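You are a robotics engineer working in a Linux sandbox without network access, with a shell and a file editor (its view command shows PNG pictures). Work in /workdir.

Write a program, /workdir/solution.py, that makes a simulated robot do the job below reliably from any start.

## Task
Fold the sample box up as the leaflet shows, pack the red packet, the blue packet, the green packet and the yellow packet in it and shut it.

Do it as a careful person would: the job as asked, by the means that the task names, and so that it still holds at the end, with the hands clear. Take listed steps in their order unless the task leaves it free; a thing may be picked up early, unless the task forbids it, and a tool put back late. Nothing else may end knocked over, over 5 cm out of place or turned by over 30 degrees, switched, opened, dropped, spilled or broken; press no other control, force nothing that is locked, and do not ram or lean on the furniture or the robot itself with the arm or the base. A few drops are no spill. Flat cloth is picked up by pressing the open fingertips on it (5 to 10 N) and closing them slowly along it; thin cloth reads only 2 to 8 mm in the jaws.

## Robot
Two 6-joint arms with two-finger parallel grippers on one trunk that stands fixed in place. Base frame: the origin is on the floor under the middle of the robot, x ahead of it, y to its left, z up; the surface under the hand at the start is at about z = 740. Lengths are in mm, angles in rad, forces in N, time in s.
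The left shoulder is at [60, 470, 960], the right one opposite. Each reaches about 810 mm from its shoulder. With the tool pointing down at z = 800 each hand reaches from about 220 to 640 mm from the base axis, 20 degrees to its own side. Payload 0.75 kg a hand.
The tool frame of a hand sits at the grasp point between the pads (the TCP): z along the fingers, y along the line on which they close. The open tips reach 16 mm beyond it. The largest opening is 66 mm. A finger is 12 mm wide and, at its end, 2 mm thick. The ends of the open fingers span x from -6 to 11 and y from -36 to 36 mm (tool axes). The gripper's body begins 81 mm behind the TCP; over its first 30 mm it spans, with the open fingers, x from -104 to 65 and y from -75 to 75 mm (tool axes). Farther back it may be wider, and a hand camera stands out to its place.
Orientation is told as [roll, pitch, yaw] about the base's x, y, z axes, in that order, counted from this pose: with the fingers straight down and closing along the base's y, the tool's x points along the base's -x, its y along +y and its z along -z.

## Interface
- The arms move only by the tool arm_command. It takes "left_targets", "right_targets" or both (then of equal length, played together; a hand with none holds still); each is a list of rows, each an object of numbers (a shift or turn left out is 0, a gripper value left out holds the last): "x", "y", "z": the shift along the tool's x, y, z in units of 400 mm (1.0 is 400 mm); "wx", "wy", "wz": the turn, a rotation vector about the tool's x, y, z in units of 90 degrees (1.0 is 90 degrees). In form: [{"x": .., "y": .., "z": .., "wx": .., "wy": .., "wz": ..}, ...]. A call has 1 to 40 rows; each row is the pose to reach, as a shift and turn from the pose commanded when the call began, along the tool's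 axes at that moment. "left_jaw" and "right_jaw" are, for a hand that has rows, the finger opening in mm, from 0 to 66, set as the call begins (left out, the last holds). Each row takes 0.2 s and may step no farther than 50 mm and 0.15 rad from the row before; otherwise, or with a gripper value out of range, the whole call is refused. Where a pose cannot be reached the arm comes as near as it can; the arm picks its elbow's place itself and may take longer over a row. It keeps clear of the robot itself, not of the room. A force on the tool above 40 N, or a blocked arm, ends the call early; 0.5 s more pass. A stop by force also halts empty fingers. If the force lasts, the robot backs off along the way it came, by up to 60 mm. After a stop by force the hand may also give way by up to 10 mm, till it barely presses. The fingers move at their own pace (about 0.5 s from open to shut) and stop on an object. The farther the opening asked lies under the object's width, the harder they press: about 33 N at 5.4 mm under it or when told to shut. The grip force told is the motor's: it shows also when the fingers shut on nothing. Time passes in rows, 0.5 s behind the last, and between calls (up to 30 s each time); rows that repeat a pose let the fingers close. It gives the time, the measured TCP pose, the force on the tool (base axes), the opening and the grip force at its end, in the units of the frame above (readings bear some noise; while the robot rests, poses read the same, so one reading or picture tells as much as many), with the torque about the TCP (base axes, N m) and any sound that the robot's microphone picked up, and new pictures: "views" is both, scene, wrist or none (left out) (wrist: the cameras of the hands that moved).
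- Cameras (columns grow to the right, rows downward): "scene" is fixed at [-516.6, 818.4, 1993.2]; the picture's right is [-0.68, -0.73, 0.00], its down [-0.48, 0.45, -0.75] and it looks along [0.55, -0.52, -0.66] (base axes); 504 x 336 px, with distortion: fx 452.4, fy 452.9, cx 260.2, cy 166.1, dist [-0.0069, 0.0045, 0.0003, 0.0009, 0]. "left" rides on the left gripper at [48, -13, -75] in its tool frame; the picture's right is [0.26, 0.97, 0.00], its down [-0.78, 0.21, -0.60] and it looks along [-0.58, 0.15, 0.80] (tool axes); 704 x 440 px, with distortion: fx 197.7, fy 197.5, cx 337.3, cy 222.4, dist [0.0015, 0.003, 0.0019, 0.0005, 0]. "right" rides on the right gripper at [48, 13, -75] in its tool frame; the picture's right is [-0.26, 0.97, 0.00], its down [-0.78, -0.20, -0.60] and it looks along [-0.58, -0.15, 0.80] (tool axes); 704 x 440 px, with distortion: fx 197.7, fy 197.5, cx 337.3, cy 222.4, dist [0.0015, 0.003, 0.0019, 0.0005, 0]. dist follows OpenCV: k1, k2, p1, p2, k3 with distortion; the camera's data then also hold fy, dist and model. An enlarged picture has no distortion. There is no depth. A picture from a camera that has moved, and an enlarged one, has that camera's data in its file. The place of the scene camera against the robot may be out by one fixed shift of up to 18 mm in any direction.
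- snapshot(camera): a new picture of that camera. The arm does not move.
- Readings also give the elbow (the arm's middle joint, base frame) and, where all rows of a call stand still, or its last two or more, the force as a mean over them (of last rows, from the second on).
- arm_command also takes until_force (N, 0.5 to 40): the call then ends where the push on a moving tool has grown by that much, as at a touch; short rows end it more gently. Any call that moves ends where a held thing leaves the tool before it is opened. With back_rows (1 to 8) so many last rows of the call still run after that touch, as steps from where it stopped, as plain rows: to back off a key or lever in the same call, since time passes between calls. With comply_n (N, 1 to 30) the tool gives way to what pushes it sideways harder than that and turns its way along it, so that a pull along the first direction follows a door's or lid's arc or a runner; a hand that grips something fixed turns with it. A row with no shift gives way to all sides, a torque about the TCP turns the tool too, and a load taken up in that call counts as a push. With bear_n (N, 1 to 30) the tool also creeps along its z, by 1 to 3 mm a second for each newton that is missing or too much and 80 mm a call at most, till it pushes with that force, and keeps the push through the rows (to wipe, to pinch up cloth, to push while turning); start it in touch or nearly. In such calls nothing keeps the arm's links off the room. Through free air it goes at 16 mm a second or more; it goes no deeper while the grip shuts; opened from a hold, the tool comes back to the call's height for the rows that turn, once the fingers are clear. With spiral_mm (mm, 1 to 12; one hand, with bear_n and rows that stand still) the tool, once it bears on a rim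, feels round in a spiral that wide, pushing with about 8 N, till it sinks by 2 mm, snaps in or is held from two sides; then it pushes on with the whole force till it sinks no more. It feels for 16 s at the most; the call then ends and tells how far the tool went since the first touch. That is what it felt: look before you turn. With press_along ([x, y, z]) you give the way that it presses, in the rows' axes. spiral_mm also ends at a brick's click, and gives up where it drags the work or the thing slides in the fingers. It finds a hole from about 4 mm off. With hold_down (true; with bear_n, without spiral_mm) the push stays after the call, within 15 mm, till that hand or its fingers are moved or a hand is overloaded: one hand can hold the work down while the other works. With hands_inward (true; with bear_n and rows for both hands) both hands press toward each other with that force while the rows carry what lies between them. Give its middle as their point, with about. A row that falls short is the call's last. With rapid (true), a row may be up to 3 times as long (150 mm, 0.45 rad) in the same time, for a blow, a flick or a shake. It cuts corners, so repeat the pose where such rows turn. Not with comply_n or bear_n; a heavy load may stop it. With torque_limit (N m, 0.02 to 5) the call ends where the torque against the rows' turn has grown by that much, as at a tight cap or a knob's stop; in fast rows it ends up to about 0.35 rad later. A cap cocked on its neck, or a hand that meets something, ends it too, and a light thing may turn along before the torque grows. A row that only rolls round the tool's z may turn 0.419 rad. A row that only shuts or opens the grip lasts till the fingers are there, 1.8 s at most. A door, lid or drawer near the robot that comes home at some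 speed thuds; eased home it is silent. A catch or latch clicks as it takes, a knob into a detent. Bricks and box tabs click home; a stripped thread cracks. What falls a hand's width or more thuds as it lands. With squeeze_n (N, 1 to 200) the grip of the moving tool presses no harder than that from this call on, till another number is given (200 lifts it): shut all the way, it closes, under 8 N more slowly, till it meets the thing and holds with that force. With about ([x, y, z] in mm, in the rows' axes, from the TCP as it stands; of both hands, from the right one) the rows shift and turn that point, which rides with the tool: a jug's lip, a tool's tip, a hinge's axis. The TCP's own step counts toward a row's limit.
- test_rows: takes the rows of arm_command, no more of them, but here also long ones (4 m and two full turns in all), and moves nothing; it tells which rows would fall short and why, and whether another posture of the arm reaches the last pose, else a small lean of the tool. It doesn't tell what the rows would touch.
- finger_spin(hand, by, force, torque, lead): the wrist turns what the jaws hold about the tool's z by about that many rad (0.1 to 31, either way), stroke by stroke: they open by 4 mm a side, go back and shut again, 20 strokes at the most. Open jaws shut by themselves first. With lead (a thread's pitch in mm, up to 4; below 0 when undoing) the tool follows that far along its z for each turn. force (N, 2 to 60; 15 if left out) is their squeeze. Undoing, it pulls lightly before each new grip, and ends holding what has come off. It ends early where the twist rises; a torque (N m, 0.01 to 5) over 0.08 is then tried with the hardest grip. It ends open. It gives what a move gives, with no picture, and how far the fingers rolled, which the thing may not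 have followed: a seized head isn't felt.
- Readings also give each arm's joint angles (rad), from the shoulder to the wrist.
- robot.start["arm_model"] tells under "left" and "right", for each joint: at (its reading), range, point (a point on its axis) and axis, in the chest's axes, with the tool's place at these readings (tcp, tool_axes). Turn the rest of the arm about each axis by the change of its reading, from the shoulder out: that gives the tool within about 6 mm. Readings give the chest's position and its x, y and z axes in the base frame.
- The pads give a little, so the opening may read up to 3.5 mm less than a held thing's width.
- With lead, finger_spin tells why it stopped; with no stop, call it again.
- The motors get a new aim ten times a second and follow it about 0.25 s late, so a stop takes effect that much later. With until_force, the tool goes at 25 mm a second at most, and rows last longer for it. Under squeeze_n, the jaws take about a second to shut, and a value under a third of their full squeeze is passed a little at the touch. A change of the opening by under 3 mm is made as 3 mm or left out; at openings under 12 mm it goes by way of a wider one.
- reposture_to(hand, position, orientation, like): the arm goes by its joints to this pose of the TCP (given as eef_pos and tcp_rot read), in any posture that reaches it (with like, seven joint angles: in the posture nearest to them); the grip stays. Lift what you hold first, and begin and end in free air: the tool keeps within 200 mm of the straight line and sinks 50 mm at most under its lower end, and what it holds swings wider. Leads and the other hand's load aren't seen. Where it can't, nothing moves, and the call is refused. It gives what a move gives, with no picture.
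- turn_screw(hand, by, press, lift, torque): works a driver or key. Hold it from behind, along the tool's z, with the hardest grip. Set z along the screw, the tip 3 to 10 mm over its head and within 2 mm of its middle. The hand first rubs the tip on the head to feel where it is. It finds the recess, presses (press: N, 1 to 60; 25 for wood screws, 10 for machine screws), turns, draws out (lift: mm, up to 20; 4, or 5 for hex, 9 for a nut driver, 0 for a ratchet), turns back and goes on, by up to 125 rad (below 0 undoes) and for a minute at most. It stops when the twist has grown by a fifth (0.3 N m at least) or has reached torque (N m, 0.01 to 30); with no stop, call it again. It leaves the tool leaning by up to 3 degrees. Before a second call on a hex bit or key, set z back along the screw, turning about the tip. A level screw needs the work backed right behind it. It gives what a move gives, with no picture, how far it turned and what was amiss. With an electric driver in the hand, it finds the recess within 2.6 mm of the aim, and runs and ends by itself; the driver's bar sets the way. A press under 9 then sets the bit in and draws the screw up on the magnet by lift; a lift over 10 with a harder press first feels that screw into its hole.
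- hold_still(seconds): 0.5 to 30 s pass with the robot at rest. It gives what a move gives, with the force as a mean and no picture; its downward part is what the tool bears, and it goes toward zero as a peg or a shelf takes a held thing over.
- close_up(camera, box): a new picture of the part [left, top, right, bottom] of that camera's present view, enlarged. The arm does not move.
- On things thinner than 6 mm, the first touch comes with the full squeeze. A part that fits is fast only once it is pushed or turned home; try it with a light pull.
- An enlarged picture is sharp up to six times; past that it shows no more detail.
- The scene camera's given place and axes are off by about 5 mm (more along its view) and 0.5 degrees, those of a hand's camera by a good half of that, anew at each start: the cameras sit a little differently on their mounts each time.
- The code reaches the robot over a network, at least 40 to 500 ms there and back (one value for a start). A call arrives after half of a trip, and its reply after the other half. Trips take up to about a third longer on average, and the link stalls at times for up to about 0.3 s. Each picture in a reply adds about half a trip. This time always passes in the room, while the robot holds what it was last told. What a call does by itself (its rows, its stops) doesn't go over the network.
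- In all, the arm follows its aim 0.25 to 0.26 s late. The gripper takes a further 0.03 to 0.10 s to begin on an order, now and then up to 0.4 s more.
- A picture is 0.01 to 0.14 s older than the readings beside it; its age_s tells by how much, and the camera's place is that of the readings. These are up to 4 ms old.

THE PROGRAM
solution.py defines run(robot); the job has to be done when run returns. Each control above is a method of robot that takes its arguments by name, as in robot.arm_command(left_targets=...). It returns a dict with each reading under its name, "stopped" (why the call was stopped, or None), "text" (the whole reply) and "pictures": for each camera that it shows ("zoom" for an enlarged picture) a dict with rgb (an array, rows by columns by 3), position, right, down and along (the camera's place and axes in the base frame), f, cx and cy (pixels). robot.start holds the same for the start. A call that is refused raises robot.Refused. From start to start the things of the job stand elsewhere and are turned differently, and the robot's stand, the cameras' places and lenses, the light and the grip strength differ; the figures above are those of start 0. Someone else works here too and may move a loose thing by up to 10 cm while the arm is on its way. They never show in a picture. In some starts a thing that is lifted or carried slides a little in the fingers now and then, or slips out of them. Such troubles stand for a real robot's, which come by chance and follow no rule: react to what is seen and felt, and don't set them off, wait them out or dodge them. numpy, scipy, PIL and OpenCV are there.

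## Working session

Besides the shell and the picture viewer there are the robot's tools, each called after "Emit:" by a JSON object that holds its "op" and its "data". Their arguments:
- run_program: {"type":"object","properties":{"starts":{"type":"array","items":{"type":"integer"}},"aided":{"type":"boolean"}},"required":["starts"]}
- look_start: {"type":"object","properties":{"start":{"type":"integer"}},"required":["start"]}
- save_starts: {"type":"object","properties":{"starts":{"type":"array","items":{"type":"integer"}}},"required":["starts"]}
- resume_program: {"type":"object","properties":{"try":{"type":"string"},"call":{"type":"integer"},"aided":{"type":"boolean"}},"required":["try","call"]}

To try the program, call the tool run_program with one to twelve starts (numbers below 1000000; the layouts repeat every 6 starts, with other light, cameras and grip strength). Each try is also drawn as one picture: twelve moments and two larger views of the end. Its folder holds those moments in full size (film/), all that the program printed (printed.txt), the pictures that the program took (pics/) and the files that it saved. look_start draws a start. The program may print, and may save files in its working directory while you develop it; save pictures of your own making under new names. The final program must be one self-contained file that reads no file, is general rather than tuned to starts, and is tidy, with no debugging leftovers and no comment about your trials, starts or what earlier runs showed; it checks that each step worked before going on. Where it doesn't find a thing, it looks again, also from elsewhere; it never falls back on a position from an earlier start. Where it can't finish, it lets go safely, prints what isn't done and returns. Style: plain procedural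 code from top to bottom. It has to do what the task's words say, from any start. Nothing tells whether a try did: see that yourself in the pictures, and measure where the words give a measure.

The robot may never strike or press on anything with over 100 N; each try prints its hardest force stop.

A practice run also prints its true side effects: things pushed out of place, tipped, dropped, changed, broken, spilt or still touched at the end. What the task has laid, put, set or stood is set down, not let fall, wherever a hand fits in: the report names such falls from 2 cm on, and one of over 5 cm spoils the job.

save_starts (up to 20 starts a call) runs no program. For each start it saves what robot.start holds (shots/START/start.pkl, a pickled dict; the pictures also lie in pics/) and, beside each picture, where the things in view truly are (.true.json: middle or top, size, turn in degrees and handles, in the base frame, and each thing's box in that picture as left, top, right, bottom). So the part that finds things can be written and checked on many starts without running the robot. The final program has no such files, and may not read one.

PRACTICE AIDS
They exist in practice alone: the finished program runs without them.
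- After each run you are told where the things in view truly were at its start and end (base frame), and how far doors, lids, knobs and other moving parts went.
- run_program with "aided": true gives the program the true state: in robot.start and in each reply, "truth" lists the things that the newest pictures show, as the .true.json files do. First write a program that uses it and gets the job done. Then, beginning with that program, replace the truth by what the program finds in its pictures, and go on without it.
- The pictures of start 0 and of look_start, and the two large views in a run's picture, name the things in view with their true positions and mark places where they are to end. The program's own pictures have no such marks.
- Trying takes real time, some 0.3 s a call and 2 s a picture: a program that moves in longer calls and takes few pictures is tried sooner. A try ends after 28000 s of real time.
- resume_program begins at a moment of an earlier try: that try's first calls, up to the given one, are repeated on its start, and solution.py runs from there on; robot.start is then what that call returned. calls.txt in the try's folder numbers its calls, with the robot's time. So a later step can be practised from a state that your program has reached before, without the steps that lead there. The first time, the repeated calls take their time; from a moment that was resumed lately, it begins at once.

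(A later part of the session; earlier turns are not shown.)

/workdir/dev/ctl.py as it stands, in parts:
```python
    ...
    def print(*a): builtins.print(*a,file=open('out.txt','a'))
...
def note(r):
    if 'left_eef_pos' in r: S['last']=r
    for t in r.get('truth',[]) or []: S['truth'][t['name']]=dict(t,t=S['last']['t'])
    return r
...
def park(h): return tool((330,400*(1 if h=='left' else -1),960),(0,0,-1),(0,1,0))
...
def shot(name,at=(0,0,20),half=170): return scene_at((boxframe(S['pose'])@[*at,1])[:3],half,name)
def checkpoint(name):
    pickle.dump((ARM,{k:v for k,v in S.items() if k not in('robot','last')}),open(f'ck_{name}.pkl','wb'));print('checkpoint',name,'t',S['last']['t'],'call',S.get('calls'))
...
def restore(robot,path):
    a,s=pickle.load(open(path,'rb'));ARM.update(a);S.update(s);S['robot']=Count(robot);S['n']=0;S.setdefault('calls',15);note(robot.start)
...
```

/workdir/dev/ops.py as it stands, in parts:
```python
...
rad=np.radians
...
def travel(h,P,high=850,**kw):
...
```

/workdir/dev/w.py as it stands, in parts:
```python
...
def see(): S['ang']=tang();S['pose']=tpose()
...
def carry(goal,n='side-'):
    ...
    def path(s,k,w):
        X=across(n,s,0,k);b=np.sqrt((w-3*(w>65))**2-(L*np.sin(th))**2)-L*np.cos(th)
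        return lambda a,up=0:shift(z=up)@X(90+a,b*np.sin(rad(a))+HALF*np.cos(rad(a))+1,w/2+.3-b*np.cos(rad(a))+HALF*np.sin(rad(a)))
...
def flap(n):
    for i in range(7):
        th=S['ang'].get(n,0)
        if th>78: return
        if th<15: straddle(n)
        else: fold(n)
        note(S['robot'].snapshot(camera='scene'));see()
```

```bash
cd /workdir/dev; cat vis.py; cat ops.py
```

```text
import numpy as np, cv2
from scipy.spatial.transform import Rotation as Rot
from ak import rz
TABLE=740.; HALF=1.5
def mirror(pts): return [(-x,y) for x,y in pts][::-1]
def both(pts): return pts+mirror(pts)
PANELS={'base':(None,(0,0),(1,0),both([(101.5,-81.5),(101.5,81.5)])),
 'front':('base',(0,-81.5),(-1,0),both([(103,-131.5),(103,-81.5)])),
 'top':('front',(0,-131.5),(-1,0),both([(99,-138),(99,-131.5)])),
 'inner':('top',(0,-138),(-1,0),both([(96,-187.5),(98.7,-138)])),
 'back':('base',(0,81.5),(1,0),both([(101.5,81.5),(101.5,132)])),
 'lid':('back',(0,132),(1,0),both([(97,132),(97,284.5)])),
 'tuck':('lid',(0,284.5),(1,0),both([(91.7,284.5),(80.3,326)]))}
for s,n in((1,'+'),(-1,'-')):
    f=(lambda p:p) if s>0 else mirror
    PANELS['side'+n]=('base',(s*101.5,0),(0,-s),f([(101.5,-79),(151.7,-79),(151.7,79),(101.5,79)]))
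    PANELS['fear'+n]=('side'+n,(0,-78.5),(-1,0),f([(104.7,-139),(139.5,-139),(149.5,-119.3),(149.5,-78.5),(104.7,-78.5)]))
    PANELS['bear'+n]=('side'+n,(0,78.5),(1,0),f([(104.7,78.5),(149.5,78.5),(149.5,115.8),(139.3,135.5),(104.7,135.5)]))
    PANELS['wing'+n]=('lid',(s*97,0),(0,-s),f([(97,138),(105.7,139.7),(113.3,144.7),(122,154.4),(131.2,168.3),(139,184.2),(139,261.3),(97,277.8)]))
NAMES=list(PANELS); FOLDS=NAMES[1:]
def chain(n): return [] if n=='base' else chain(PANELS[n][0])+[n]
def T(R,p):
    M=np.eye(4);M[:3,:3]=R;M[:3,3]=p;return M
def turn(axis,angle,about):
    R=Rot.from_rotvec(np.asarray(axis,float)*angle).as_matrix();return T(R,about-R@about)
def boxframe(pose): return T(rz(pose[2]),[pose[0],pose[1],TABLE+HALF])
def panel_frames(pose,ang):
    F={'base':boxframe(pose)}
    for n in FOLDS:
        par,pv,ax,_=PANELS[n];F[n]=F[par]@turn([*ax,0],np.radians(ang.get(n,0)),np.array([*pv,0.]))
    return F
def cut_edges():
    E=[]
    def inside(p,n): return cv2.pointPolygonTest(np.float32(PANELS[n][3]),(float(p[0]),float(p[1])),False)>=0
    for n in NAMES:
        P=np.array(PANELS[n][3],float)
        for a,b in zip(P,np.roll(P,-1,0)):
            L=np.linalg.norm(b-a);t=(b-a)/L;out=np.array([t[1],-t[0]]);k=max(1,int(L/4))
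            for f in (np.arange(k)+.5)/k:
                p=a+(b-a)*f
                if n=='inner' and p[1]<-187 and 37<abs(p[0])<76:
                    if not 41<abs(p[0])<71: continue
                    p=p+[0,-3.2]
                nb=[m for m in NAMES if m!=n and inside(p+out*0.8,m)]
                E.append((NAMES.index(n),*p,*out,NAMES.index(nb[0]) if nb else -1))
    for s in(1,-1):
        for x in np.arange(41,72,4.): E+= [(0,s*x,-73.4,0,-1,-1),(0,s*x,-77.7,0,1,-1)]
        E+=[(0,s*37.5,-75.5,s,0,-1),(0,s*74.2,-75.5,-s,0,-1)]
    return np.array(E)
EDGES=cut_edges()
def cam_of(p): return T(np.column_stack([p['right'],p['down'],p['along']]),p['position'])
def ortho(M):
    M=M.copy();M[:3,:3]=Rot.from_matrix(M[:3,:3]).as_matrix();return M
def project(p,C,X):
    Y=(X-C[:3,3])@C[:3,:3];z=np.maximum(Y[...,2],1e-3);x=Y[...,0]/z;y=Y[...,1]/z
    if 'dist' in p:
        k1,k2,p1,p2,k3=p['dist'];r=np.minimum(x*x+y*y,9);g=1+r*(k1+r*(k2+r*k3))
        x,y=x*g+2*p1*x*y+p2*(r+2*x*x),y*g+p1*(r+2*y*y)+2*p2*x*y
    return np.stack([p['cx']+p['f']*x,p['cy']+p.get('fy',p['f'])*y],-1),Y
def hidden(F,eye,X,own):
    hid=np.zeros(len(X),bool)
    for i,n in enumerate(NAMES):
        I=np.linalg.inv(F[n]);e=I[:3,:3]@eye+I[:3,3];Y=X@I[:3,:3].T+I[:3,3]
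        lv=np.sign(e[2])*HALF
        t=(e[2]-lv)/(e[2]-Y[:,2]+1e-9);Q=e[:2]+t[:,None]*(Y[:,:2]-e[:2])
        P=np.array(PANELS[n][3],float);D=np.roll(P,-1,0)-P;N=np.column_stack([D[:,1],-D[:,0]])/np.linalg.norm(D,axis=1)[:,None]
        ins=(((Q[:,None]-P)*N).sum(-1)<1.0).all(1)
        hid|=ins&(t>0)&((Y[:,2]-lv)*np.sign(e[2])<-1.0)&(own!=i)
    return hid
def edge_points(F,eye):
    k=EDGES[:,0].astype(int);M=np.array([F[n] for n in NAMES])[k]
    side=np.sign(((eye-M[:,:3,3])*M[:,:3,2]).sum(1))
    X=np.einsum('nij,nj->ni',M[:,:3,:3],np.column_stack([EDGES[:,1:3],side*HALF]))+M[:,:3,3]
    O=np.einsum('nij,nj->ni',M[:,:3,:2],EDGES[:,3:5])
    return k,X,O,M[:,:3,2]
def features(p):
    if 'feat' not in p:
        im=cv2.GaussianBlur(p['rgb'].astype(np.float32),(0,0),0.7)
        sm=cv2.GaussianBlur(im,(0,0),1.0)
        p['feat']=np.dstack([im[...,0],(sm[...,0]-sm[...,1])/(sm[...,0]+sm[...,1]+8),(sm[...,0]-sm[...,2])/(sm[...,0]+sm[...,2]+8)])
    return p['feat']
def draw(p,C,pose,ang,scale=1,extra=None):
    im=cv2.resize(p['rgb'],None,fx=scale,fy=scale,interpolation=cv2.INTER_CUBIC)
    F=panel_frames(pose,ang);k,X,O,Nn=edge_points(F,C[:3,3]);v=~hidden(F,C[:3,3],X,k);u,Y=project(p,C,X)
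    for a,ok,z,cr in zip(u,v,Y[:,2],EDGES[:,5]):
        if ok and z>10 and abs(a).max()<3000: cv2.circle(im,tuple(int(x) for x in (a+.5)*scale),1,(255,255,0) if cr<0 else (0,255,255),-1)
    if extra is not None:
        for a in extra: cv2.circle(im,tuple(int(x) for x in (a+.5)*scale),1,(255,0,255),-1)
    return im
def match(p,C,F,reach,strict):
    k,X,O,Nn=edge_points(F,C[:3,3]);u,Y=project(p,C,X);Tn=np.cross(Nn,O)
    t=project(p,C,X+Tn)[0]-u;n=np.column_stack([t[:,1],-t[:,0]]);n/=np.linalg.norm(n,axis=1)[:,None]+1e-9
    n*=np.sign(((project(p,C,X+O)[0]-u)*n).sum(1))[:,None]
    H,W=p['rgb'].shape[:2]
    ok=(Y[:,2]>25)&(u[:,0]>4)&(u[:,0]<W-5)&(u[:,1]>4)&(u[:,1]<H-5)&(EDGES[:,5]<0)
    ok[ok]=~hidden(F,C[:3,3],X[ok],k[ok])
    k,X,u,n=k[ok],X[ok],u[ok],n[ok]
    if not len(k): return k,X,u,n
    s=np.arange(-reach-5,reach+5.1,1.0);G=(u[:,None]+s[None,:,None]*n[:,None]).astype(np.float32)
    P=cv2.remap(features(p),G[...,0],G[...,1],cv2.INTER_LINEAR,borderMode=cv2.BORDER_REPLICATE)
    R=P[...,0];g=np.zeros_like(R);g[:,1:-1]=R[:,:-2]-R[:,2:]
    c=slice(5,-5);card=(P[:,2:-8,1]>0.06)&(P[:,2:-8,2]>0.17);teal=np.minimum(P[:,8:-2,1],P[:,10:,1])<-0.04
    peak=(g[:,c]>=g[:,4:-6])&(g[:,c]>g[:,6:-4])&(g[:,c]>0.12*R[:,3:-7])&card
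    if strict: peak&=teal
    cost=np.where(peak,np.abs(s[c]),1e9);j=cost.argmin(1);good=cost.min(1)<1e8;j+=5;i=np.arange(len(j))
    a,b,d=g[i,j-1],g[i,j],g[i,j+1];off=s[j]+0.5*(a-d)/np.minimum(a-2*b+d,-1e-6)
    return k[good],X[good],(u+off[:,None]*n)[good],n[good]
def fit_cam(p,C,pose,ang,sched):
    F=panel_frames(pose,ang);C0=C.copy();x=np.zeros(6);W0=np.diag(1/np.array([12.]*3+[0.07]*3)**2)
    for reach,strict in sched:
        k,X,U,n=match(p,C,F,reach,strict)
        if len(k)<10: return C,0,9,None,U
        for it in range(4):
            u,Y=project(p,C,X);r=((u-U)*n).sum(1)
            gc=np.column_stack([n[:,0],n[:,1],-(n[:,0]*Y[:,0]+n[:,1]*Y[:,1])/Y[:,2]])*(p['f']/Y[:,2])[:,None];gw=gc@C[:3,:3].T
            J=np.column_stack([-gw,-np.cross(X-C[:3,3],gw)])
            sc=max(reach/3/(1+it*.5),0.5);w=1/(1+(r/sc)**2)**2/sc**2
            Hh=J.T@(J*w[:,None])+W0;dx=-np.linalg.solve(Hh,J.T@(w*r)+W0@x);x+=dx
            C=T(Rot.from_rotvec(x[3:]).as_matrix()@C0[:3,:3],C0[:3,3]+x[:3])
    inl=np.abs(r)<1.0
    return C,inl.sum(),inl.mean(),Hh,U[inl]
from ctl import *
import itertools
rad=np.radians
def hinge(n,ang=None):
    """origin, along, outward and upward directions of the crease of a panel"""
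    par,pv,ax,_=PANELS[n];F=panel_frames(S['pose'],S['ang'] if ang is None else ang)[par]
    u=F[:3,:3]@[*ax,0];up=F[:3,2];return (F@[*pv,0,1])[:3],u,np.cross(up,u),up
BODY=np.array([[x,y,z,1] for x in(-104,65) for y in(-75,75) for z in(-97,-127)]+[[0,0,-216,1]])
def cost(h,poses,q=None):
    q=ARM[h]['q'] if q is None else q;c=0;travel=0
    for i,P in enumerate(poses):
        n=motor(h,P@shift(z=-TIP),q)
        if n is None: return 1e9
        m=np.minimum(n-LO,HI-n).min();B=BODY@P.T
        if m<0.06 or n[4]<0.22 or abs(n[3])>2.4 or B[:,2].min()<TABLE+8 or ((B[:,0]<185)&(B[:,2]<850)).any(): return 1e9
        if i and np.abs(n-q).max()>0.9: return 1e9
        c=max(c,max(0,0.9-n[2])*4+max(0,0.5-n[4])*8+max(0,0.2-m)*5+max(0,abs(n[3])-1.5));q=n
    return c
def best(make,*options):
    top=(1e8,None)
    for o in itertools.product(*options):
        h,poses,extra=make(*o);c=cost(h,poses)+extra
        if c<top[0]: top=(c,o)
    print('best',top);return top[1]
def rail(h,z,e):
    """the finger line along +-e with the camera towards the shoulder; returns the sign"""
    return 1 if np.cross(e,z)@(SH[h]-[*S['pose'][:2],960])>0 else -1
def straddle_pose(h,n,s,lean,a,w=66,back=13,lift=0):
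    c,u,o,up=hinge(n);a=rad(a);e=o*np.cos(a)+up*np.sin(a);z0=o*np.sin(a)-up*np.cos(a)
    away=np.sign(u@(c-SH[h]));z=z0*np.cos(rad(lean))+u*away*np.sin(rad(lean));k=rail(h,-up,o)
    return tool(c-u*away*s-o*back+up*(HALF+lift),z,k*e)@shift(-9 if lean>3 else -3,k*(w/2+0.3),-1)
def straddle(h,n,N,P,top=46,th=0):
    L=FLAP[n[:4]];back=63-L*np.cos(rad(th))
    s,lean=best(lambda s,l:(h,[straddle_pose(h,n,s,l,a,back=back) for a in(0,top/2,top)],l/40+s/200),(0,30,60),range(0,56,5))
    Q=lambda a,back=back,**k:straddle_pose(h,n,s,lean,a,back=back,**k);down=np.array([0,0,-1.])
    travel(h,Q(-2.4,lift=40),**{h+'_jaw':66});go(**{h:Q(-2.4,lift=10)},step=15,free=True)
    go(**{h:Q(-2.4)},step=3);press(h,12*down)
    jaw(h,44,rows=1,squeeze_n=5);w=S['last'][h+'_width'];st(h,'squeeze')
    R=lambda a:Q(a,w=w,back=w-L*np.cos(rad(th)))
    go(**{h:R(1)},push={h:P*down},rate=.04);st(h,'1')
    go(**{h:R(4)},rate=.03,squeeze_n=N);st(h,'4')
    go(**{h:[R(a) for a in np.linspace(8,top,10)]},rate=0.08);st(h,'top')
    held=S['last'][h+'_grip_force']>3
    if held: wait(5);st(h,'held')
    go(**{h:[R(a) for a in np.linspace(top,top-15,4)]},push={h:10*down});jaw(h,66,rows=1)
    go(**{h:shift(z=35)@R(top-15)},push={h:0*down},step=10);st(h,'released')
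    return held
def pinch_pose(h,n,s,lean,th,r=18,k=None):
    c,u,o,up=hinge(n);t=rad(th);d=o*np.cos(t)+up*np.sin(t);e=o*np.sin(t)-up*np.cos(t)
    away=np.sign(u@(c-SH[h]));z=-d*np.cos(rad(lean))+u*away*np.sin(rad(lean));k=k or rail(h,-up,o)
    return tool(c-u*away*s+d*r,z,k*e)@shift(-3,0,0)
def pinch_fold(h,n,a0,a1,N=20):
    s,lean=best(lambda s,l:(h,[pinch_pose(h,n,s,l,a) for a in(a0,90,a1)],l/40+s/200),(0,30,55),range(0,56,5))
    Q=lambda a,**k:pinch_pose(h,n,s,lean,a,**k)
    go(**{h:shift(z=55)@Q(a0)},free=True,**{h+'_jaw':66});go(**{h:Q(a0)},step=10,free=True);st(h,'around')
    jaw(h,0,rows=1,squeeze_n=N);st(h,'pinched')
    go(**{h:[Q(a) for a in np.linspace(a0,a1,10)]},rate=0.08,hold=1);st(h,'bent')
    return Q
def st(h,t):
    b=S['truth']['sample box'];L=S['last'];old=S.get('shown',{});now=tang();S['shown']=dict(old,**{k:v for k,v in now.items() if abs(v-old.get(k,0))>0.7})
    f=lambda v:','.join(f'{x:.0f}' for x in v)
    print(t,' '.join(f"{k}={v:.0f}" for k,v in now.items() if abs(v-old.get(k,0))>0.7),'box',f([*b['centre'][:2],b['yaw']]),*([f"z{b['centre'][2]:.0f} tilt{b['tilt']}"] if b['tilt'] or b['centre'][2]>742 else []),*[f"{g[0]}: e {f(diff(tip_pose(g),aimed(g))[:3])} F {f(L[g+'_force'])} w{L[g+'_width']:.0f}/{L[g+'_grip_force']:.0f}" for g in ([h] if h in HANDS else HANDS)],f"t{L['t']:.0f}",*[l for l in L['text'].split('\n') if 'sound' in l])
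def fork(h,n,a0,a1,rest,N=20,w=36,r=20):
    s,lean=best(lambda s,l:(h,[pinch_pose(h,n,s,l,a,r) for a in np.linspace(a0,a1,5)],l/40+s/200),(0,30,55),range(0,56,5))
    Q=lambda a,**k:pinch_pose(h,n,s,lean,a,r,**k);c,u,o,up=hinge(n)
    go(**{h:shift(*(o*45+up*40))@Q(a0)},free=True,**{h+'_jaw':w});go(**{h:shift(*(o*45+up*4))@Q(a0)},step=15,free=True)
    go(**{h:shift(*(o*4+up*3))@Q(a0)},step=10);st(h,'around')
    jaw(h,0,rows=1,squeeze_n=N);st(h,'pinched')
    return Q
FLAP={'side':50.,'wing':42.,'tuck':41.5}
def grab_geometry(L,th,al,gap=6):
    """depth, offset, opening and contact width for taking a flap at th with the finger plane at al"""
    d=rad(al-th);a=rad(al);edge=L*np.sin(d)+1.5*np.cos(d)
    t=max(18*np.cos(d),(1.5+(edge+gap+2)*np.cos(a))/np.sin(a),(16+.75*edge/np.tan(a))*(al-th<40));face=t*np.tan(d)-1.5/np.cos(d)
    return t,(edge+face)/2,edge-face
def grab_pose(h,n,s,lean,al,t,b,k=None):
    c,u,o,up=hinge(n);a=rad(al);e=o*np.sin(a)-up*np.cos(a)
    return shift(*(e*b))@pinch_pose(h,n,s,lean,al,t,k)
def grab(h,n,th,al,al1,N=14):
    L=FLAP[n[:4]];t,b,w=grab_geometry(L,th,al);print('grab',t,b,w)
    s,lean=best(lambda s,l:(h,[grab_pose(h,n,s,l,a,t,b) for a in np.linspace(al,al1,5)],l/40+s/200),(0,30,55),range(0,56,5))
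    Q=lambda a,dt=0,db=0:grab_pose(h,n,s,lean,a,t+dt,b+db);c,u,o,up=hinge(n)
    travel(h,shift(z=20)@Q(al,45,6),**{h+'_jaw':min(66,w+30)});go(**{h:Q(al,25,7)},step=15,free=True)
    go(**{h:Q(al,3,6)},step=8);jaw(h,w+14,rows=1);go(**{h:Q(al)},step=5);st(h,'around')
    jaw(h,max(0,w-12),rows=1,squeeze_n=N);st(h,'grabbed')
    return Q
DOWN=np.array([0,0,-1.])
def carried(h,n,P,pose0):
    """tool pose for a box pose and a turn about the crease, from a grip P taken at pose0"""
    par,pv,ax,_=PANELS[n];F=panel_frames(pose0,S['ang'])[par];rel=inv(F)@P
    return lambda a,pose=None:panel_frames(S['pose'] if pose is None else pose,S['ang'])[par]@turn([*ax,0],rad(a),np.array([*pv,0.]))@rel
def pinch(h,n,th,al,top,goal=None,N=20):
    L=FLAP[n[:4]];t,b,w=grab_geometry(L,th,al);here=S['pose'];goal=here if goal is None else goal;w=abs(w)
    def plan(s,l):
        first=grab_pose(h,n,s,l,al,t,b);Q=carried(h,n,pinch_pose(h,n,s,l,al,22),here)
        return h,[first,Q(90-al)]+[Q(a-al,goal) for a in np.linspace(90,top,4)],l/40+s/200
    s,lean=best(plan,(0,30,55),range(0,56,5))
    Q=lambda dt=0,db=0:grab_pose(h,n,s,lean,al,t+dt,b+db);c,u,o,up=hinge(n)
    travel(h,shift(z=20)@Q(55),**{h+'_jaw':min(66,w+30)});go(**{h:Q(40)},step=15,free=True)
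    go(**{h:Q()},step=8);st(h,'around')
    jaw(h,0,rows=1,squeeze_n=N);st(h,'pinched')
    P=tip_pose(h);e=P[:3,1];e=e*np.sign(e@o);p=P[:3,3];rho=-(e@(c-p))/(e@o)
    S['pose']=here+[*(o[:2]*rho),0];print('pose',S['pose'],tpose(),'r',(p[2]-c[2])/np.sin(rad(al)))
    Q=carried(h,n,P,S['pose']);p0=S['pose'];S['pose']=goal
    go(**{h:[Q(a-al,p0) for a in np.linspace(al,90,3)]},push={h:2*DOWN});st(h,'upright')
    go(**{h:[Q(90-al,p0+(goal-p0)*f) for f in(.25,.5,.75,1)]},step=12);st(h,'dragged')
    return lambda a:Q(a-al)
def bend(h,Q,a0,a1): go(**{h:[Q(a) for a in np.linspace(a0,a1,int(abs(a1-a0)/5)+2)[1:]]},rate=.1,hold=1);st(h,f'bent {a1}')

def travel(h,P,high=850,**kw):
    A=ARM[h];up=lambda M:shift(z=max(0,high-M[2,3]))@M;here=aimed(h)
    def reach(M):
        for f in np.linspace(1,0,6):
            X=interp(M,up(M),f);q=motor(h,X@shift(z=-TIP),None)
            if q is not None and q[4]>0.1 and q[2]>0.4: break
        return X,q
    (a,qa),(b,qb)=reach(here),reach(P);k=int(np.abs(qb-qa).max()/0.07)+1
    return go(**{h:[a]+[true_pose(h,qa+(qb-qa)*(i+1)/k)@shift(z=TIP) for i in range(k)]+[P]},free=True,push={h:np.zeros(3)},step=36,rate=.12,**kw)
def strain(h,P,w=66):
    n=motor(h,P@shift(z=-TIP),None)
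    if n is None: return np.inf
    B=(BODY*[1,(52+w*.35)/75,1,1])@P.T;m=np.minimum(n-LO,HI-n).min()
    if n[2]<0.55 or n[4]<0.22 or abs(n[3])>2.4 or m<0.06 or B[:,2].min()<TABLE+8 or((B[:,0]<178)&(B[:,2]<850)).any(): return np.inf
    return max(0,1.0-n[2])*3+max(0,0.5-n[4])*5+max(0,0.2-m)*5+max(0,abs(n[3])-1.5)+max(0,200-B[B[:,2]<870,0].min(initial=999))/30
def fold_step(n,th,want,hold,goal=None,hands=HANDS):
    L=FLAP[n[:4]];here=S['pose'];goal=here if goal is None else goal;top=(np.inf,)
    for h,s,lean,d in itertools.product(hands,(-55,-25,25,55),(0,10,20),(0,10,20,27,34,44,48,52)):
        al=th+d
        if al<55 or(d<40 and th<36): continue
        t,b,w=grab_geometry(L,th,al);flat=d<40;G=grab_pose(h,n,s,lean,al,t,b)
        c=max(strain(h,G),strain(h,shift(z=20)@grab_pose(h,n,s,lean,al,t+45,b)))
        if c==np.inf: continue
        Q=carried(h,n,pinch_pose(h,n,s,lean,al,22) if flat else G,here);a=start=al if flat else th
        while a<want:
            k=strain(h,Q(min(a+6,want)-start,goal),3 if flat else w)
            if k==np.inf: break
            a=min(a+6,want);c=max(c,k)
        c+=(want-a)/8+lean/40+d/30
        if c<top[0]: top=(c,h,s,lean,al,a)
    c,h,s,lean,al,end=top;print('fold',n,f'{th:.0f}',np.round(top[2:]),h,round(c,1));flat=al-th<40
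    t,b,w=grab_geometry(L,th,al);w=abs(w);Q=lambda dt=0,db=0:grab_pose(h,n,s,lean,al,t+dt,b+db);c,u,o,up=hinge(n)
    if flat:
        travel(h,shift(z=20)@Q(45),**{h+'_jaw':min(66,w+28)});go(**{h:Q(38)},step=15,free=True);go(**{h:Q()},step=8)
    else:
        travel(h,shift(z=20)@Q(45,6),**{h+'_jaw':min(66,w+30)});go(**{h:Q(25,7)},step=15,free=True)
        go(**{h:Q(3,6)},step=8);jaw(h,w+14,rows=1);go(**{h:Q()},step=5)
    st(h,' around');jaw(h,0 if flat else max(0,w-12),rows=1,squeeze_n=20 if flat else 12);st(h,' grip')
    P=aimed(h);start=th
    if flat:
        P=tip_pose(h);e=P[:3,1]*np.sign(P[:3,1]@o);S['pose']=here=here+[*(o[:2]*(e@(P[:3,3]-c))/(e@o)),0];start=al
    Q=carried(h,n,P,here);a=start
    if goal is not here and flat and np.abs(goal-here).max()>0.1:
        a=np.clip(90,start,end);bend(h,lambda x:Q(x-start),start,a)
        k=int(max(np.linalg.norm((goal-here)[:2])/12,abs(goal-here)[2]/.04))+1
        go(**{h:[Q(a-start,here+(goal-here)*(i+1)/k) for i in range(k)]});S['pose']=goal;st(h,' dragged')
    R=lambda x:Q(x-start)
    go(**{h:[R(x) for x in np.linspace(a,end,int(abs(end-a)/5)+2)[1:]]},push={h:2*DOWN});wait(hold);st(h,' held')
    back=max(end*0.62+2,start if not flat else 60);back=next(x for x in np.arange(back,end+5,3) if strain(h,R(x))<np.inf);bend(h,R,end,back)
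    jaw(h,min(66,S['last'][h+'_width']+26),rows=1)
    go(**{h:shift(z=10)@R(back)@shift(z=-45)},push={h:0*DOWN},step=12);st(h,' away');S['pose']=tpose()
FINGER=np.array([[x,y*(2+.36*d),-d,1] for d in(0,5,10,15,20,25,30,40) for x in(-2.5-.2*d,9+.1*d) for y in(-1,1)])
def stance(h,p,lean):
    return tool(p,lean_out(h,p,lean),np.cross([0,0,1],lean_out(h,p,90)))
def at(x,y,z): return (boxframe(S['pose'])@[x,y,z,1])[:3]
def hold(h,x,y,least=15,F=18,w=50):
    p=at(x,y,HALF);lean=min(range(least,50,5),key=lambda l:strain(h,stance(h,p,l))+l/30);P=stance(h,p,lean)@shift(-9);print('hold',lean,strain(h,P))
    travel(h,shift(z=25)@P,**{h+'_jaw':w});go(**{h:shift(z=6)@P},step=10,free=True);go(**{h:P},step=3);press(h,F*DOWN);st(h,' hold')
def let_go(h):
    go(**{h:aimed(h)},push={h:0*DOWN});go(**{h:shift(z=80)@aimed(h)},free=True)
def ear_path(h,n,lean,angles,r=40,z=28):
    sx=1 if n[-1]=='+' else -1;sy=-1 if n[0]=='f' else 1;out=[];push=[];R=stance(h,at(sx*80,sy*90,0),lean)[:3,:3]
    for a in angles:
        F=panel_frames(S['pose'],dict(S['ang'],**{n:a}))[n];m=F[:3,2];p=(F@[sx*(101.5+z),sy*(78.5+r),-HALF,1])[:3]
        pts=FINGER[:,:3]@R.T-R[:,0]*3.3;pts=pts[pts[:,2]<50-z];out.append(T(R,p-m*(pts@m).max()-R[:,0]*3.3));push.append(m*1.5)
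    return out,push
def ear(h,n,top=132,hold=3):
    a0=S['ang'].get(n,0);A=[a0-16,a0,*np.arange(a0+10,top,10),top]
    lean=min(range(0,50,5),key=lambda l:max(strain(h,P,0) for P in ear_path(h,n,l,A[::3]+[top])[0])+l/30)
    P,F=ear_path(h,n,lean,A);print('ear',n,lean,max(strain(h,p,0) for p in P))
    travel(h,shift(z=45)@P[0],**{h+'_jaw':0});go(**{h:P[0]},step=12,free=True);st(h,' at')
    go(**{h:P[1:]},push={h:F[1:]},step=8);st(h,' pushed');wait(hold);st(h,' held')
    P,F=ear_path(h,n,lean,np.arange(top-15,55,-15));go(**{h:P},push={h:0*DOWN});go(**{h:shift(z=45)@P[-1]},free=True);st(h,' away')
```

```bash
cd /workdir/dev; cat w.py
```

```text
from ops import *
import ops
def see(): S['ang']=tang();S['pose']=tpose()
def hand_boxes(w):
    y=52+.35*w
    return np.array([[[-104,-y,-230],[65,y,-97]],[[22,-36,-115],[72,36,-76]],[[-16,-w/2-34,-97],[16,w/2+34,-60]]])
def hand_points(P,w):
    pts=[[x,y,z,1] for lo,hi in hand_boxes(w) for x in np.linspace(lo[0],hi[0],5) for y in np.linspace(lo[1],hi[1],4) for z in np.linspace(lo[2],hi[2],3)]
    return (np.array(pts+[[3,s*w/2,-d,1] for s in(-1,1) for d in(0,30)])@P.T)[:,:3]
def outline(n):
    P=np.array(PANELS[n][3],float);return np.vstack([np.linspace(a,b,int(np.linalg.norm(b-a)/25)+2)[:-1] for a,b in zip(P,np.roll(P,-1,0))])
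def obstacles(ang=None,pose=None,but=()):
    F=panel_frames(S['pose'] if pose is None else pose,S['ang'] if ang is None else ang)
    pts=np.vstack([outline(n)@F[n][:3,:2].T+F[n][:3,3] for n in NAMES if n not in but])
    pk=[np.array(t['centre'])+rz(rad(t['yaw']))@[x,y,13] for k,t in S['truth'].items() if k.endswith('packet') and 'goal' not in k for x in(-38,0,38) for y in(-23,23)]
    return np.vstack([pts[pts[:,2]>TABLE+8],*pk])
def gap(P,w,points):
    if not len(points): return 999.
    Y=(points-P[:3,3])@P[:3,:3];B=hand_boxes(w)
    return np.maximum(B[:,0,None]-Y,Y-B[:,1,None]).max(-1).min()
def risk(h,poses,w,points):
    c=0
    for P in poses:
        c=max(c,strain(h,P,w))
        if c<np.inf: c=max(c,(max(0,22-gap(P,w,points))/10)**2)
    return c
def choose(tag,cost,*options):
    o=min(itertools.product(*options),key=lambda o:cost(*o));print(tag,o,round(cost(*o),1));return o
def slant(ty,tx,k):
    """tool axes leaning ty along the box and tx across it, the fingers closing along the box"""
    t=rad(ty);return (boxframe(S['pose'])@T(ry(-rad(tx)),[0,0,0])@tool((0,0,0),(0,np.sin(t),-np.cos(t)),(0,k*np.cos(t),k*np.sin(t))))[:3,:3]
def finger_points(w=0,side=0):
    ys=lambda d:(-2-.36*d,2+.36*d) if side==0 else (side*w/2,side*(w/2+2+.36*d))
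    return np.array([[x,y,1-d] for d in np.arange(0,56,2.5) for x in(-2.5-.2*d,9+.1*d) for y in ys(d)])
def touch(n,ang,R,u,v,face=-1,w=0,side=0):
    """tip pose with the finger against one face of a panel, its end over the point u,v"""
    F=panel_frames(S['pose'],dict(S['ang'],**ang))[n];m=-face*F[:3,2];end=np.array([3.3,side*w/2,1])
    X=(finger_points(w,side)-end)@R.T;L=X@F[:3,:2]+[u,v];P=np.array(PANELS[n][3],float);D=np.roll(P,-1,0)-P
    on=(((L[:,None]-P)*np.column_stack([D[:,1],-D[:,0]])).sum(-1)<0).all(1);on[:4]=True
    return T(R,(F@[u,v,face*HALF,1])[:3]-m*(X[on]@m).max()-R@end),m
INW={'left':-1,'right':1}
def hold(h,spots,others=(),F=22):
    pts=np.vstack([obstacles()]+[hand_points(P,w) for P,w in others])
    def pose(p,ty,tx,k): return touch('base',{},slant(INW[h]*ty,tx,k),*p,face=1)[0]
    P=pose(*choose('hold',lambda p,ty,tx,k:risk(h,[pose(p,ty,tx,k)],0,pts)+spots.index(p)*.2+abs(ty-20)/60+abs(tx)/60,spots,(10,20,28,35),(-10,0,10,20),(1,-1)))
    travel(h,shift(z=25)@P,**{h+'_jaw':0});go(**{h:shift(z=6)@P},step=10,free=True);go(**{h:P},step=3);press(h,F*DOWN);st(h,' hold')
def spot(h,x,y,lean): return stance(h,at(x,y,HALF),lean)@shift(-9)
def slide(h,goal,F=15):
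    here=S['pose'];move=lambda f:boxframe(here+(goal-here)*f)@inv(boxframe(here))
    lean=min(range(5,46,5),key=lambda l:max(strain(h,move(f)@spot(h,0,0,l)) for f in(0,.5,1))+l/40);P=spot(h,0,0,lean)
    travel(h,shift(z=25)@P,**{h+'_jaw':66});go(**{h:shift(z=6)@P},step=10,free=True);go(**{h:P},step=3);press(h,F*DOWN);st(h,f' slide {lean}')
    k=int(np.linalg.norm((goal-here)[:2])/10)+2;d=np.r_[(goal-here)[:2],0];d/=np.linalg.norm(d)
    go(**{h:[move((i+1)/k)@P for i in range(k)]},push={h:[F*DOWN+.4*F*d]*k});st(h,' slid')
    go(**{h:aimed(h)},push={h:0*DOWN});go(**{h:shift(z=60)@aimed(h)},free=True);st(h,' off')
def ear_path(n,R,angles):
    sx=1 if n[-1]=='+' else -1;sy=-1 if n[0]=='f' else 1;side=S['ang']['side'+n[-1]]
    out=[touch(n,{n:a,'side'+n[-1]:side+np.interp(a,[0,20,90,135],[0,4,0,-4])},R,sx*(101.5+17),sy*(78.5+44)) for a in angles]
    return [o[0] for o in out],[1.5*o[1] for o in out]
def ear_plan(h,n,top=136):
    a0=S['ang'].get(n,0);A=[a0-16,a0,*np.arange(a0+10,top,10),top];pts=obstacles(but=[n])
    R=slant(*choose(n,lambda ty,tx,k:risk(h,ear_path(n,slant(ty,tx,k),A[::4]+[top])[0],0,pts)+abs(abs(ty)-35)/20+abs(tx)/20,[INW[h]*t for t in(25,30,35,40,45)],(-8,0,8,16),(1,-1)))
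    return R,*ear_path(n,R,A)
def ear(h,n,top=136,hold=8):
    R,P,F=ear_plan(h,n,top)
    travel(h,shift(z=55)@P[0],**{h+'_jaw':0});go(**{h:P[0]},step=12,free=True)
    go(**{h:P[1:4]},push={h:F[1:4]},step=8);st(h,' 20')
    go(**{h:P[4:]},push={h:F[4:]},step=8);st('both',' pushed');wait(hold)
    P,F=ear_path(n,R,np.arange(top-15,55,-15));go(**{h:P},push={h:0*DOWN});go(**{h:shift(z=55)@P[-1]},free=True);st(h,' away')
def ears(h,o,names,spots):
    hold(o,spots,[(P,0) for n in names for P in ear_plan(h,n)[1][::3]])
    for n in names: ear(h,n);see()
def carry(goal,n='side-'):
    th=S['ang'][n];here=S['pose'];pts=obstacles(but=[n]);way=lambda k:[here+(goal-here)*(i+1)/k for i in range(k)]
    def cost(h,s,lean):
        P=pinch_pose(h,n,s,lean,th,25);Q=carried(h,n,P,here)
        return max(risk(h,[P,P@shift(z=-45)],36,pts),risk(h,[Q(0,p) for p in way(2)],36,[]))+lean/20+abs(s)/100
    h,s,lean=choose('carry',cost,HANDS,(0,-35,35),(0,10,20));P=pinch_pose(h,n,s,lean,th,25);c,u,o,up=hinge(n)
    travel(h,P@shift(z=-50),**{h+'_jaw':36});go(**{h:P},step=12,free=True);jaw(h,0,rows=1,squeeze_n=20)
    P=tip_pose(h);e=P[:3,1]*np.sign(P[:3,1]@o);here=here+[*(o[:2]*(e@(P[:3,3]-c))/(e@o)),0];Q=carried(h,n,aimed(h),here)
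    go(**{h:[Q(0,p) for p in way(int(max(np.linalg.norm((goal-here)[:2])/14,abs(goal-here)[2]/.05))+1)]},hold=1);S['pose']=goal
    jaw(h,36,rows=1);go(**{h:aimed(h)@shift(z=-50)},step=15,free=True);st(h,' carried')
def vee(wall,flap,ang,ty,tx,k,x,v,w=None):
    """the leading fingertip on the flap, the other one on the wall below it"""
    R=slant(ty,tx,k);side=k*int(np.sign(ty+1e-6));F=panel_frames(S['pose'],dict(S['ang'],**ang))
    if w is None:
        p=(F[flap]@[x,v,-HALF,1])[:3];m=F[wall][:3,2];w=min(66,abs((m@(p-F[wall][:3,3])+HALF)/(m@R[:,1])))
    return *touch(flap,ang,R,x,v,w=w,side=side),w
def front(h='right',o='left',n='side-',w=32,x=-40):
    pts=obstacles(but=[n,'front','top','inner']);th=S['ang'][n]
    def fork(a,tx,k,out=0):
        knee=min(a,7);return touch('inner',dict(front=a,top=knee,inner=knee),slant(np.clip(105-a-2*knee,15,36),tx,k),-55,-173-out,w=w,side=-k)
    def roll(th,phi,tx,k,w=None,r=33): return vee('front','inner',dict(front=th,top=phi*.6 if phi<150 else 90,inner=phi*.4 if phi<150 else phi-90),min(45,max(0,180-th-phi/2)),tx,k,x,-138-r,w)
    def entry(tx,k,out):
        P=fork(0,tx,k,out)[0];return shift(z=TABLE+3-(P@[3.3,-k*(w/2+2),1,1])[2])@P
    tx,k=choose('fork',lambda tx,k:risk(h,[entry(tx,k,28),fork(45,tx,k)[0],fork(90,tx,k)[0],roll(90,90,tx,k)[0],roll(90,180,tx,k)[0]],w,pts)+abs(tx)/10,(0,5,10),(1,-1))
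    near=np.vstack([pts]+[hand_points(P,w) for P in(fork(90,tx,k)[0],roll(90,90,tx,k)[0],roll(90,180,tx,k)[0])])
    def grip(y,lean,j,th=th):
        c,u,out,up=hinge(n);d=out*np.cos(rad(th))+up*np.sin(rad(th));e=np.cross(u,d);along=u*np.sign(u@boxframe(S['pose'])[:3,1])
        return tool(c+along*y+d*22,-d*np.cos(rad(lean))-along*np.sin(rad(lean)),j*e)@shift(-3)
    O=choose('wall',lambda y,lean,j:risk(o,[grip(y,lean,j),grip(y,lean,j,91)],3,near)+abs(y)/50+lean/50,(-10,10,30,50),(0,10,20,30),(1,-1));G=grip(*O)
    travel(o,G@shift(z=-50),**{o+'_jaw':36});go(**{o:G},step=12,free=True);jaw(o,0,rows=1,squeeze_n=28)
    rel=inv(boxframe(S['pose']))@tip_pose(o)
    travel(h,shift(z=25)@entry(tx,k,28),**{h+'_jaw':w});go(**{h:entry(tx,k,28)},step=10,free=True)
    c,u,_,_=hinge('side+');go(**{o:turn(u,-rad(9.5),c)@G},step=8,push={o:-1*DOWN});st(o,' tilted')
    go(**{h:entry(tx,k,0)},step=8);P,m=fork(5,tx,k);go(**{h:P},push={h:1*m},step=8)
    go(**{o:G},step=8);G=grip(*O,91);go(**{o:G},push={o:18*DOWN},step=8,hold=1);st('both',' lowered')
    c,u,_,_=hinge(n);B=tip_pose(o)@inv(turn(u,rad(91-th),inv(boxframe(S['pose']))[:3]@[*c,1])@rel) if 0 else None
    e=diff(tip_pose(o),G)[:2];print(' pose',S['pose'][:2]+e,tpose());S['pose']=tpose();S['ang'][n]=91
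    for A in(range(10,46,5),range(50,91,5)):
        go(**{h:[fork(a,tx,k)[0] for a in A]},push={h:[3.5*fork(a,tx,k)[1] for a in A]});st('both',f' {A[-1]}')
    wait(4);go(**{h:[fork(a,tx,k)[0] for a in range(85,50,-5)]},push={h:0*DOWN});go(**{h:aimed(h)@shift(z=-40)},step=15,free=True);st(h,' away');see()
    f0=S['ang']['front'];Q=lambda th,phi,w=None:roll(th,phi,tx,k,w);W=60;out=shift(*(boxframe(S['pose'])[:3,1]*-40))
    go(**{h:[out@aimed(h),out@Q(f0-6,0,14)[0],Q(f0-6,0,14)[0]]},free=True,**{h+'_jaw':14})
    go(**{h:[Q(f,0,14)[0] for f in np.linspace(f0,80,5)]});st(h,' up')
    go(**{h:Q(86,0,W)[0]},hold=1,**{h+'_jaw':W});st(h,' open')
    A=[(91,a) for a in range(10,51,10)]+[(90,60),(88,70),(85,82),(82,92),(80,102),(80,110)]
    go(**{h:[Q(*a,W)[0] for a in A]},push={h:[4.5*Q(*a,W)[1] for a in A]},hold=1);st('both',f' {A[-1]}');S['P']=(tx,k,x,G);checkpoint('over')
    latch(h,o)
def latch(h='right',o='left'):
    tx,k,x,G=S['P']
    def roll(th,phi,r,ty): return vee('front','inner',dict(front=th,top=80,inner=phi-80),ty,tx,k,x,-138-r)
    A=((82,120,34,40),(84,130,35,35),(86,140,37,30),(88,150,39,25),(89,158,40,20))
    go(**{h:[roll(*a)[0] for a in A]},push={h:2*DOWN},rate=.13,hold=1,squeeze_n=10,**{h+'_jaw':0});st('both',' squeezed')
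    def grip(ty,w): return T(slant(ty,tx,k),at(x,-83+w/2,12))@shift(-3.3)
    for i in range(3):
        w=S['last'][h+'_width']
        go(**{h:grip(0,w+4)},push={h:0*DOWN},hold=1,**{h+'_jaw':w+4});st(h,' eased')
        go(**{h:[grip(3,w),grip(6,w-3),grip(9,w-6),grip(9,max(9,w-9))]},hold=1,squeeze_n=200,**{h+'_jaw':0});st(h,' rolled')
        w=S['last'][h+'_width'];go(**{h:grip(0,w)},hold=2);st(h,' level');print([l for l in S['last']['text'].split('\n') if not l.startswith(('left','right','chest','t:'))])
        if S['last'][h+'_width']<10: break
    shot('squeezed',(0,-60,30),130)
    go(**{h:grip(0,9)},push={h:10*DOWN},hold=2);st(h,' pushed');go(**{h:grip(0,9)},push={h:0*DOWN})
    jaw(h,30,rows=1);st(h,' open');go(**{h:shift(z=80)@aimed(h)},free=True);st(h,' away');travel(h,park(h))
    go(**{o:G},push={o:0*DOWN});jaw(o,36,rows=1);go(**{o:G@shift(z=-50)},step=15,free=True);st(o,' away')
FLAP={'side':(50.,(-55,-25,0,25,55)),'wing':(42.,(198,222,246)),'tuck':(41.5,(-60,-30,0,30,60))}
def crease(n,s):
    par,pv,ax,_=PANELS[n];F=panel_frames(S['pose'],S['ang'])[par];u=F[:3,:3]@[*ax,0];up=F[:3,2]
    return (F@[*(np.array(pv)+s*np.abs(ax)),0,1])[:3],u,np.cross(up,u),up
def across(n,s,lean,k):
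    """tool poses in the plane at al about a crease, the tip t from it and b to the outer side"""
    c,u,o,up=crease(n,s)
    def pose(al,t,b=0):
        d=o*np.cos(rad(al))+up*np.sin(rad(al));e=np.cross(d,u)*np.sign(np.cross(up,u)@o)
        return tool(c+d*t+e*b,-d*np.cos(rad(lean))+u*np.sin(rad(lean)),k*e)@shift(-3)
    return pose
def kids(n): return [m for m in NAMES if n in chain(m)]
def straddle(n,N=8.5,F=27,hands=HANDS):
    L,places=FLAP[n[:4]];th=rad(S['ang'].get(n,0));pts=obstacles(but=kids(n))
    def path(s,k,w):
        X=across(n,s,0,k);b=np.sqrt((w-3*(w>65))**2-(L*np.sin(th))**2)-L*np.cos(th)
        return lambda a,up=0:shift(z=up)@X(90+a,b*np.sin(rad(a))+HALF*np.cos(rad(a))+1,w/2+.3-b*np.cos(rad(a))+HALF*np.sin(rad(a)))
    a0=np.degrees(np.arcsin(L*np.sin(th)/63))*0-2.4
    h,s,k,top=choose('straddle',lambda h,s,k,top:risk(h,[path(s,k,66)(a) for a in(0,top/2,top)],60,pts)+(54-top)/12,hands,places,(1,-1),(54,48,42))
    Q=path(s,k,66);travel(h,Q(a0,30),**{h+'_jaw':66});go(**{h:Q(a0,8)},step=15,free=True)
    go(**{h:Q(a0)},step=3);press(h,12*DOWN)
    jaw(h,44,rows=1,squeeze_n=5);Q=path(s,k,S['last'][h+'_width']);st(h,' squeeze')
    go(**{h:Q(1)},push={h:F*DOWN},rate=.04);st(h,' 1')
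    go(**{h:Q(4)},rate=.03,squeeze_n=N);st(h,' 4')
    go(**{h:[Q(a) for a in np.linspace(8,top,11)]},rate=0.08);st(h,f' {top}')
    if S['last'][h+'_grip_force']>3: wait(6)
    go(**{h:[Q(a) for a in np.linspace(top,top-15,4)]},push={h:12*DOWN});jaw(h,66,rows=1)
    go(**{h:Q(top-15,40)},push={h:0*DOWN},step=12);st(h,' away')
def fold(n,want=135,hold=9,hands=HANDS):
    L,places=FLAP[n[:4]];th=S['ang'][n];here=S['pose'];pts=obstacles(but=kids(n));ends={}
    def cost(h,s,lean,k,d):
        al=th+d;flat=d<40
        if al<55 or(flat and th<34): return np.inf
        t,b,w=grab_geometry(L,th,al);X=across(n,s,lean,k);c=risk(h,[X(al,t,b),shift(z=20)@X(al,t+45,b)],66,pts)
        if c==np.inf: return c
        Q=carried(h,n,X(al,22) if flat else X(al,t,b),here);a=start=al if flat else th
        while a<want:
            r=risk(h,[Q(min(a+8,want)-start)],3 if flat else w,pts)
            if r>4: break
            a=min(a+8,want);c=max(c,r)
        ends[h,s,lean,k,d]=a;return c+(want-a)/6+abs(lean)/40+d/30
    h,s,lean,k,d=o=choose('fold',cost,hands,places[::2],(0,-12,12),(1,-1),(0,10,20,27,34,44,50));end=ends[o];al=th+d;flat=d<40
    t,b,w=grab_geometry(L,th,al);w=abs(w);X=across(n,s,lean,k);Q=lambda dt=0,db=0:X(al,t+dt,b+db);c,u,o,up=crease(n,s)
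    if flat:
        travel(h,shift(z=20)@Q(45),**{h+'_jaw':min(66,w+28)});go(**{h:Q(38)},step=15,free=True);go(**{h:Q()},step=8)
    else:
        travel(h,shift(z=20)@Q(45,6),**{h+'_jaw':min(66,w+30)});go(**{h:Q(25,7)},step=15,free=True)
        go(**{h:Q(3,6)},step=8);jaw(h,w+14,rows=1);go(**{h:Q()},step=5)
    st(h,' around');jaw(h,0 if flat else max(0,w-12),rows=1,squeeze_n=20 if flat else 12);st(h,' grip')
    P=aimed(h);start=th
    if flat:
        P=tip_pose(h);e=P[:3,1]*np.sign(P[:3,1]@o);S['pose']=here=here+[*(o[:2]*(e@(P[:3,3]-c))/(e@o)),0];start=al
    Q=carried(h,n,P,here);R=lambda x:Q(x-start)
    go(**{h:[R(x) for x in np.linspace(start,end,int(abs(end-start)/5)+2)[1:]]},push={h:2*DOWN});wait(hold if end>120 else 4);st(h,f' held {end:.0f}')
    back=max(end*0.62+2,start if not flat else 60);back=next(x for x in np.arange(back,end+5,3) if strain(h,R(x))<np.inf);bend(h,R,end,back)
    jaw(h,min(66,S['last'][h+'_width']+26),rows=1)
    go(**{h:shift(z=10)@R(back)@shift(z=-45)},push={h:0*DOWN},step=12);st(h,' away');return h
def flap(n):
    for i in range(7):
        th=S['ang'].get(n,0)
        if th>78: return
        if th<15: straddle(n)
        else: fold(n)
        note(S['robot'].snapshot(camera='scene'));see()
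```

```bash
cd /workdir; cat > solution.py <<'EOF'
import sys; sys.path.insert(0,'/workdir/dev')
from w import *
def run(robot):
    restore(robot,'/workdir/runs/046_start2/ck_rolled.pkl');S['calls']=236
    note(S['robot'].snapshot(camera='scene'));see()
    print({k:(v['centre'],v.get('yaw')) for k,v in S['truth'].items() if 'sample box ' not in k})
    carry(np.array([475,0,rad(15)]));see();travel('left',park('left'));travel('right',park('right'));shot('carried',(0,100,0),260);checkpoint('c2')
    flap('tuck');shot('tuck',(0,200,0),200);checkpoint('tuck')
EOF
cat dev/o.sh dev/mont.py dev/p3.py dev/off.py
```

```text
d=$(ls -d /workdir/runs/* | tail -1); cut -c1-${1:-170} $d/out.txt
import sys,glob,numpy as np
from PIL import Image
d=sys.argv[1] if '/' in sys.argv[1] else sorted(glob.glob(f'/workdir/runs/{sys.argv[1]}*'))[-1]
cols=int(sys.argv[2]) if len(sys.argv)>2 else 3;w=int(sys.argv[3]) if len(sys.argv)>3 else 450
fs=sorted(glob.glob(d+'/v*.png'))
if len(sys.argv)>4: fs=[fs[i] for i in eval(sys.argv[4]) if i<len(fs)]
ims=[np.array(Image.open(f).convert('RGB').resize((w,w*2//3),Image.LANCZOS)) for f in fs]
while len(ims)%cols: ims.append(ims[0]*0)
Image.fromarray(np.vstack([np.hstack(ims[i:i+cols]) for i in range(0,len(ims),cols)])).save('/workdir/dev/m.png');print(d,len(fs))
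import sys;sys.path.insert(0,'/workdir/dev')
from off import load
from w import *
import w
load('046_start2/ck_rolled.pkl');S['truth']={}
for h in HANDS: ARM[h]['cal'][:]=0
got={}
def ch(tag,cost,*options):
    o=min(itertools.product(*options),key=lambda o:cost(*o));got['c']=cost(*o);got['o']=o;raise StopIteration
w.choose=ch
def c(f,*a):
    try: f(*a)
    except StopIteration: pass
    return got['c']
f=lambda v:f"{min(v,9):1.0f}" if v<99 else '-'
names=sys.argv[1].split(',');base={} if 'side' in names[0] else dict(front=90,top=90,inner=90,**{k+s:88 for k in('side','fear','bear') for s in'+-'})
for yaw in eval(sys.argv[2]):
  print('yaw',yaw,names,eval(sys.argv[4]))
  for y in eval(sys.argv[3]):
    o=[]
    for x in eval(sys.argv[4]):
        S['pose']=np.array([x,y,rad(yaw)]);t=[]
        for n in names:
            S['ang']=dict(base);a=c(straddle,n);S['ang'][n]=25;b=c(fold,n,90,0,('left',));S['ang'][n]=45;t.append(f(a)+f(b)+f(c(fold,n,135,0,('left',))))
        o.append(' '.join(t))
    print(f'{y:4d}',' | '.join(o),flush=True)
from ops import *
import sys
def load(p):
    a,s=pickle.load(open('/workdir/runs/'+p,'rb'));ARM.update(a);S.update(s)
def why(h,poses):
    q=ARM[h]['q']
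    for P in poses:
        n=motor(h,P@shift(z=-TIP),q)
        if n is None: print('   reach');continue
        B=BODY@P.T;q=n;print('  ',np.round(n,1).tolist(),f"z{B[:,2].min()-740:.0f}",'keep' if ((B[:,0]<185)&(B[:,2]<850)).any() else '')
```

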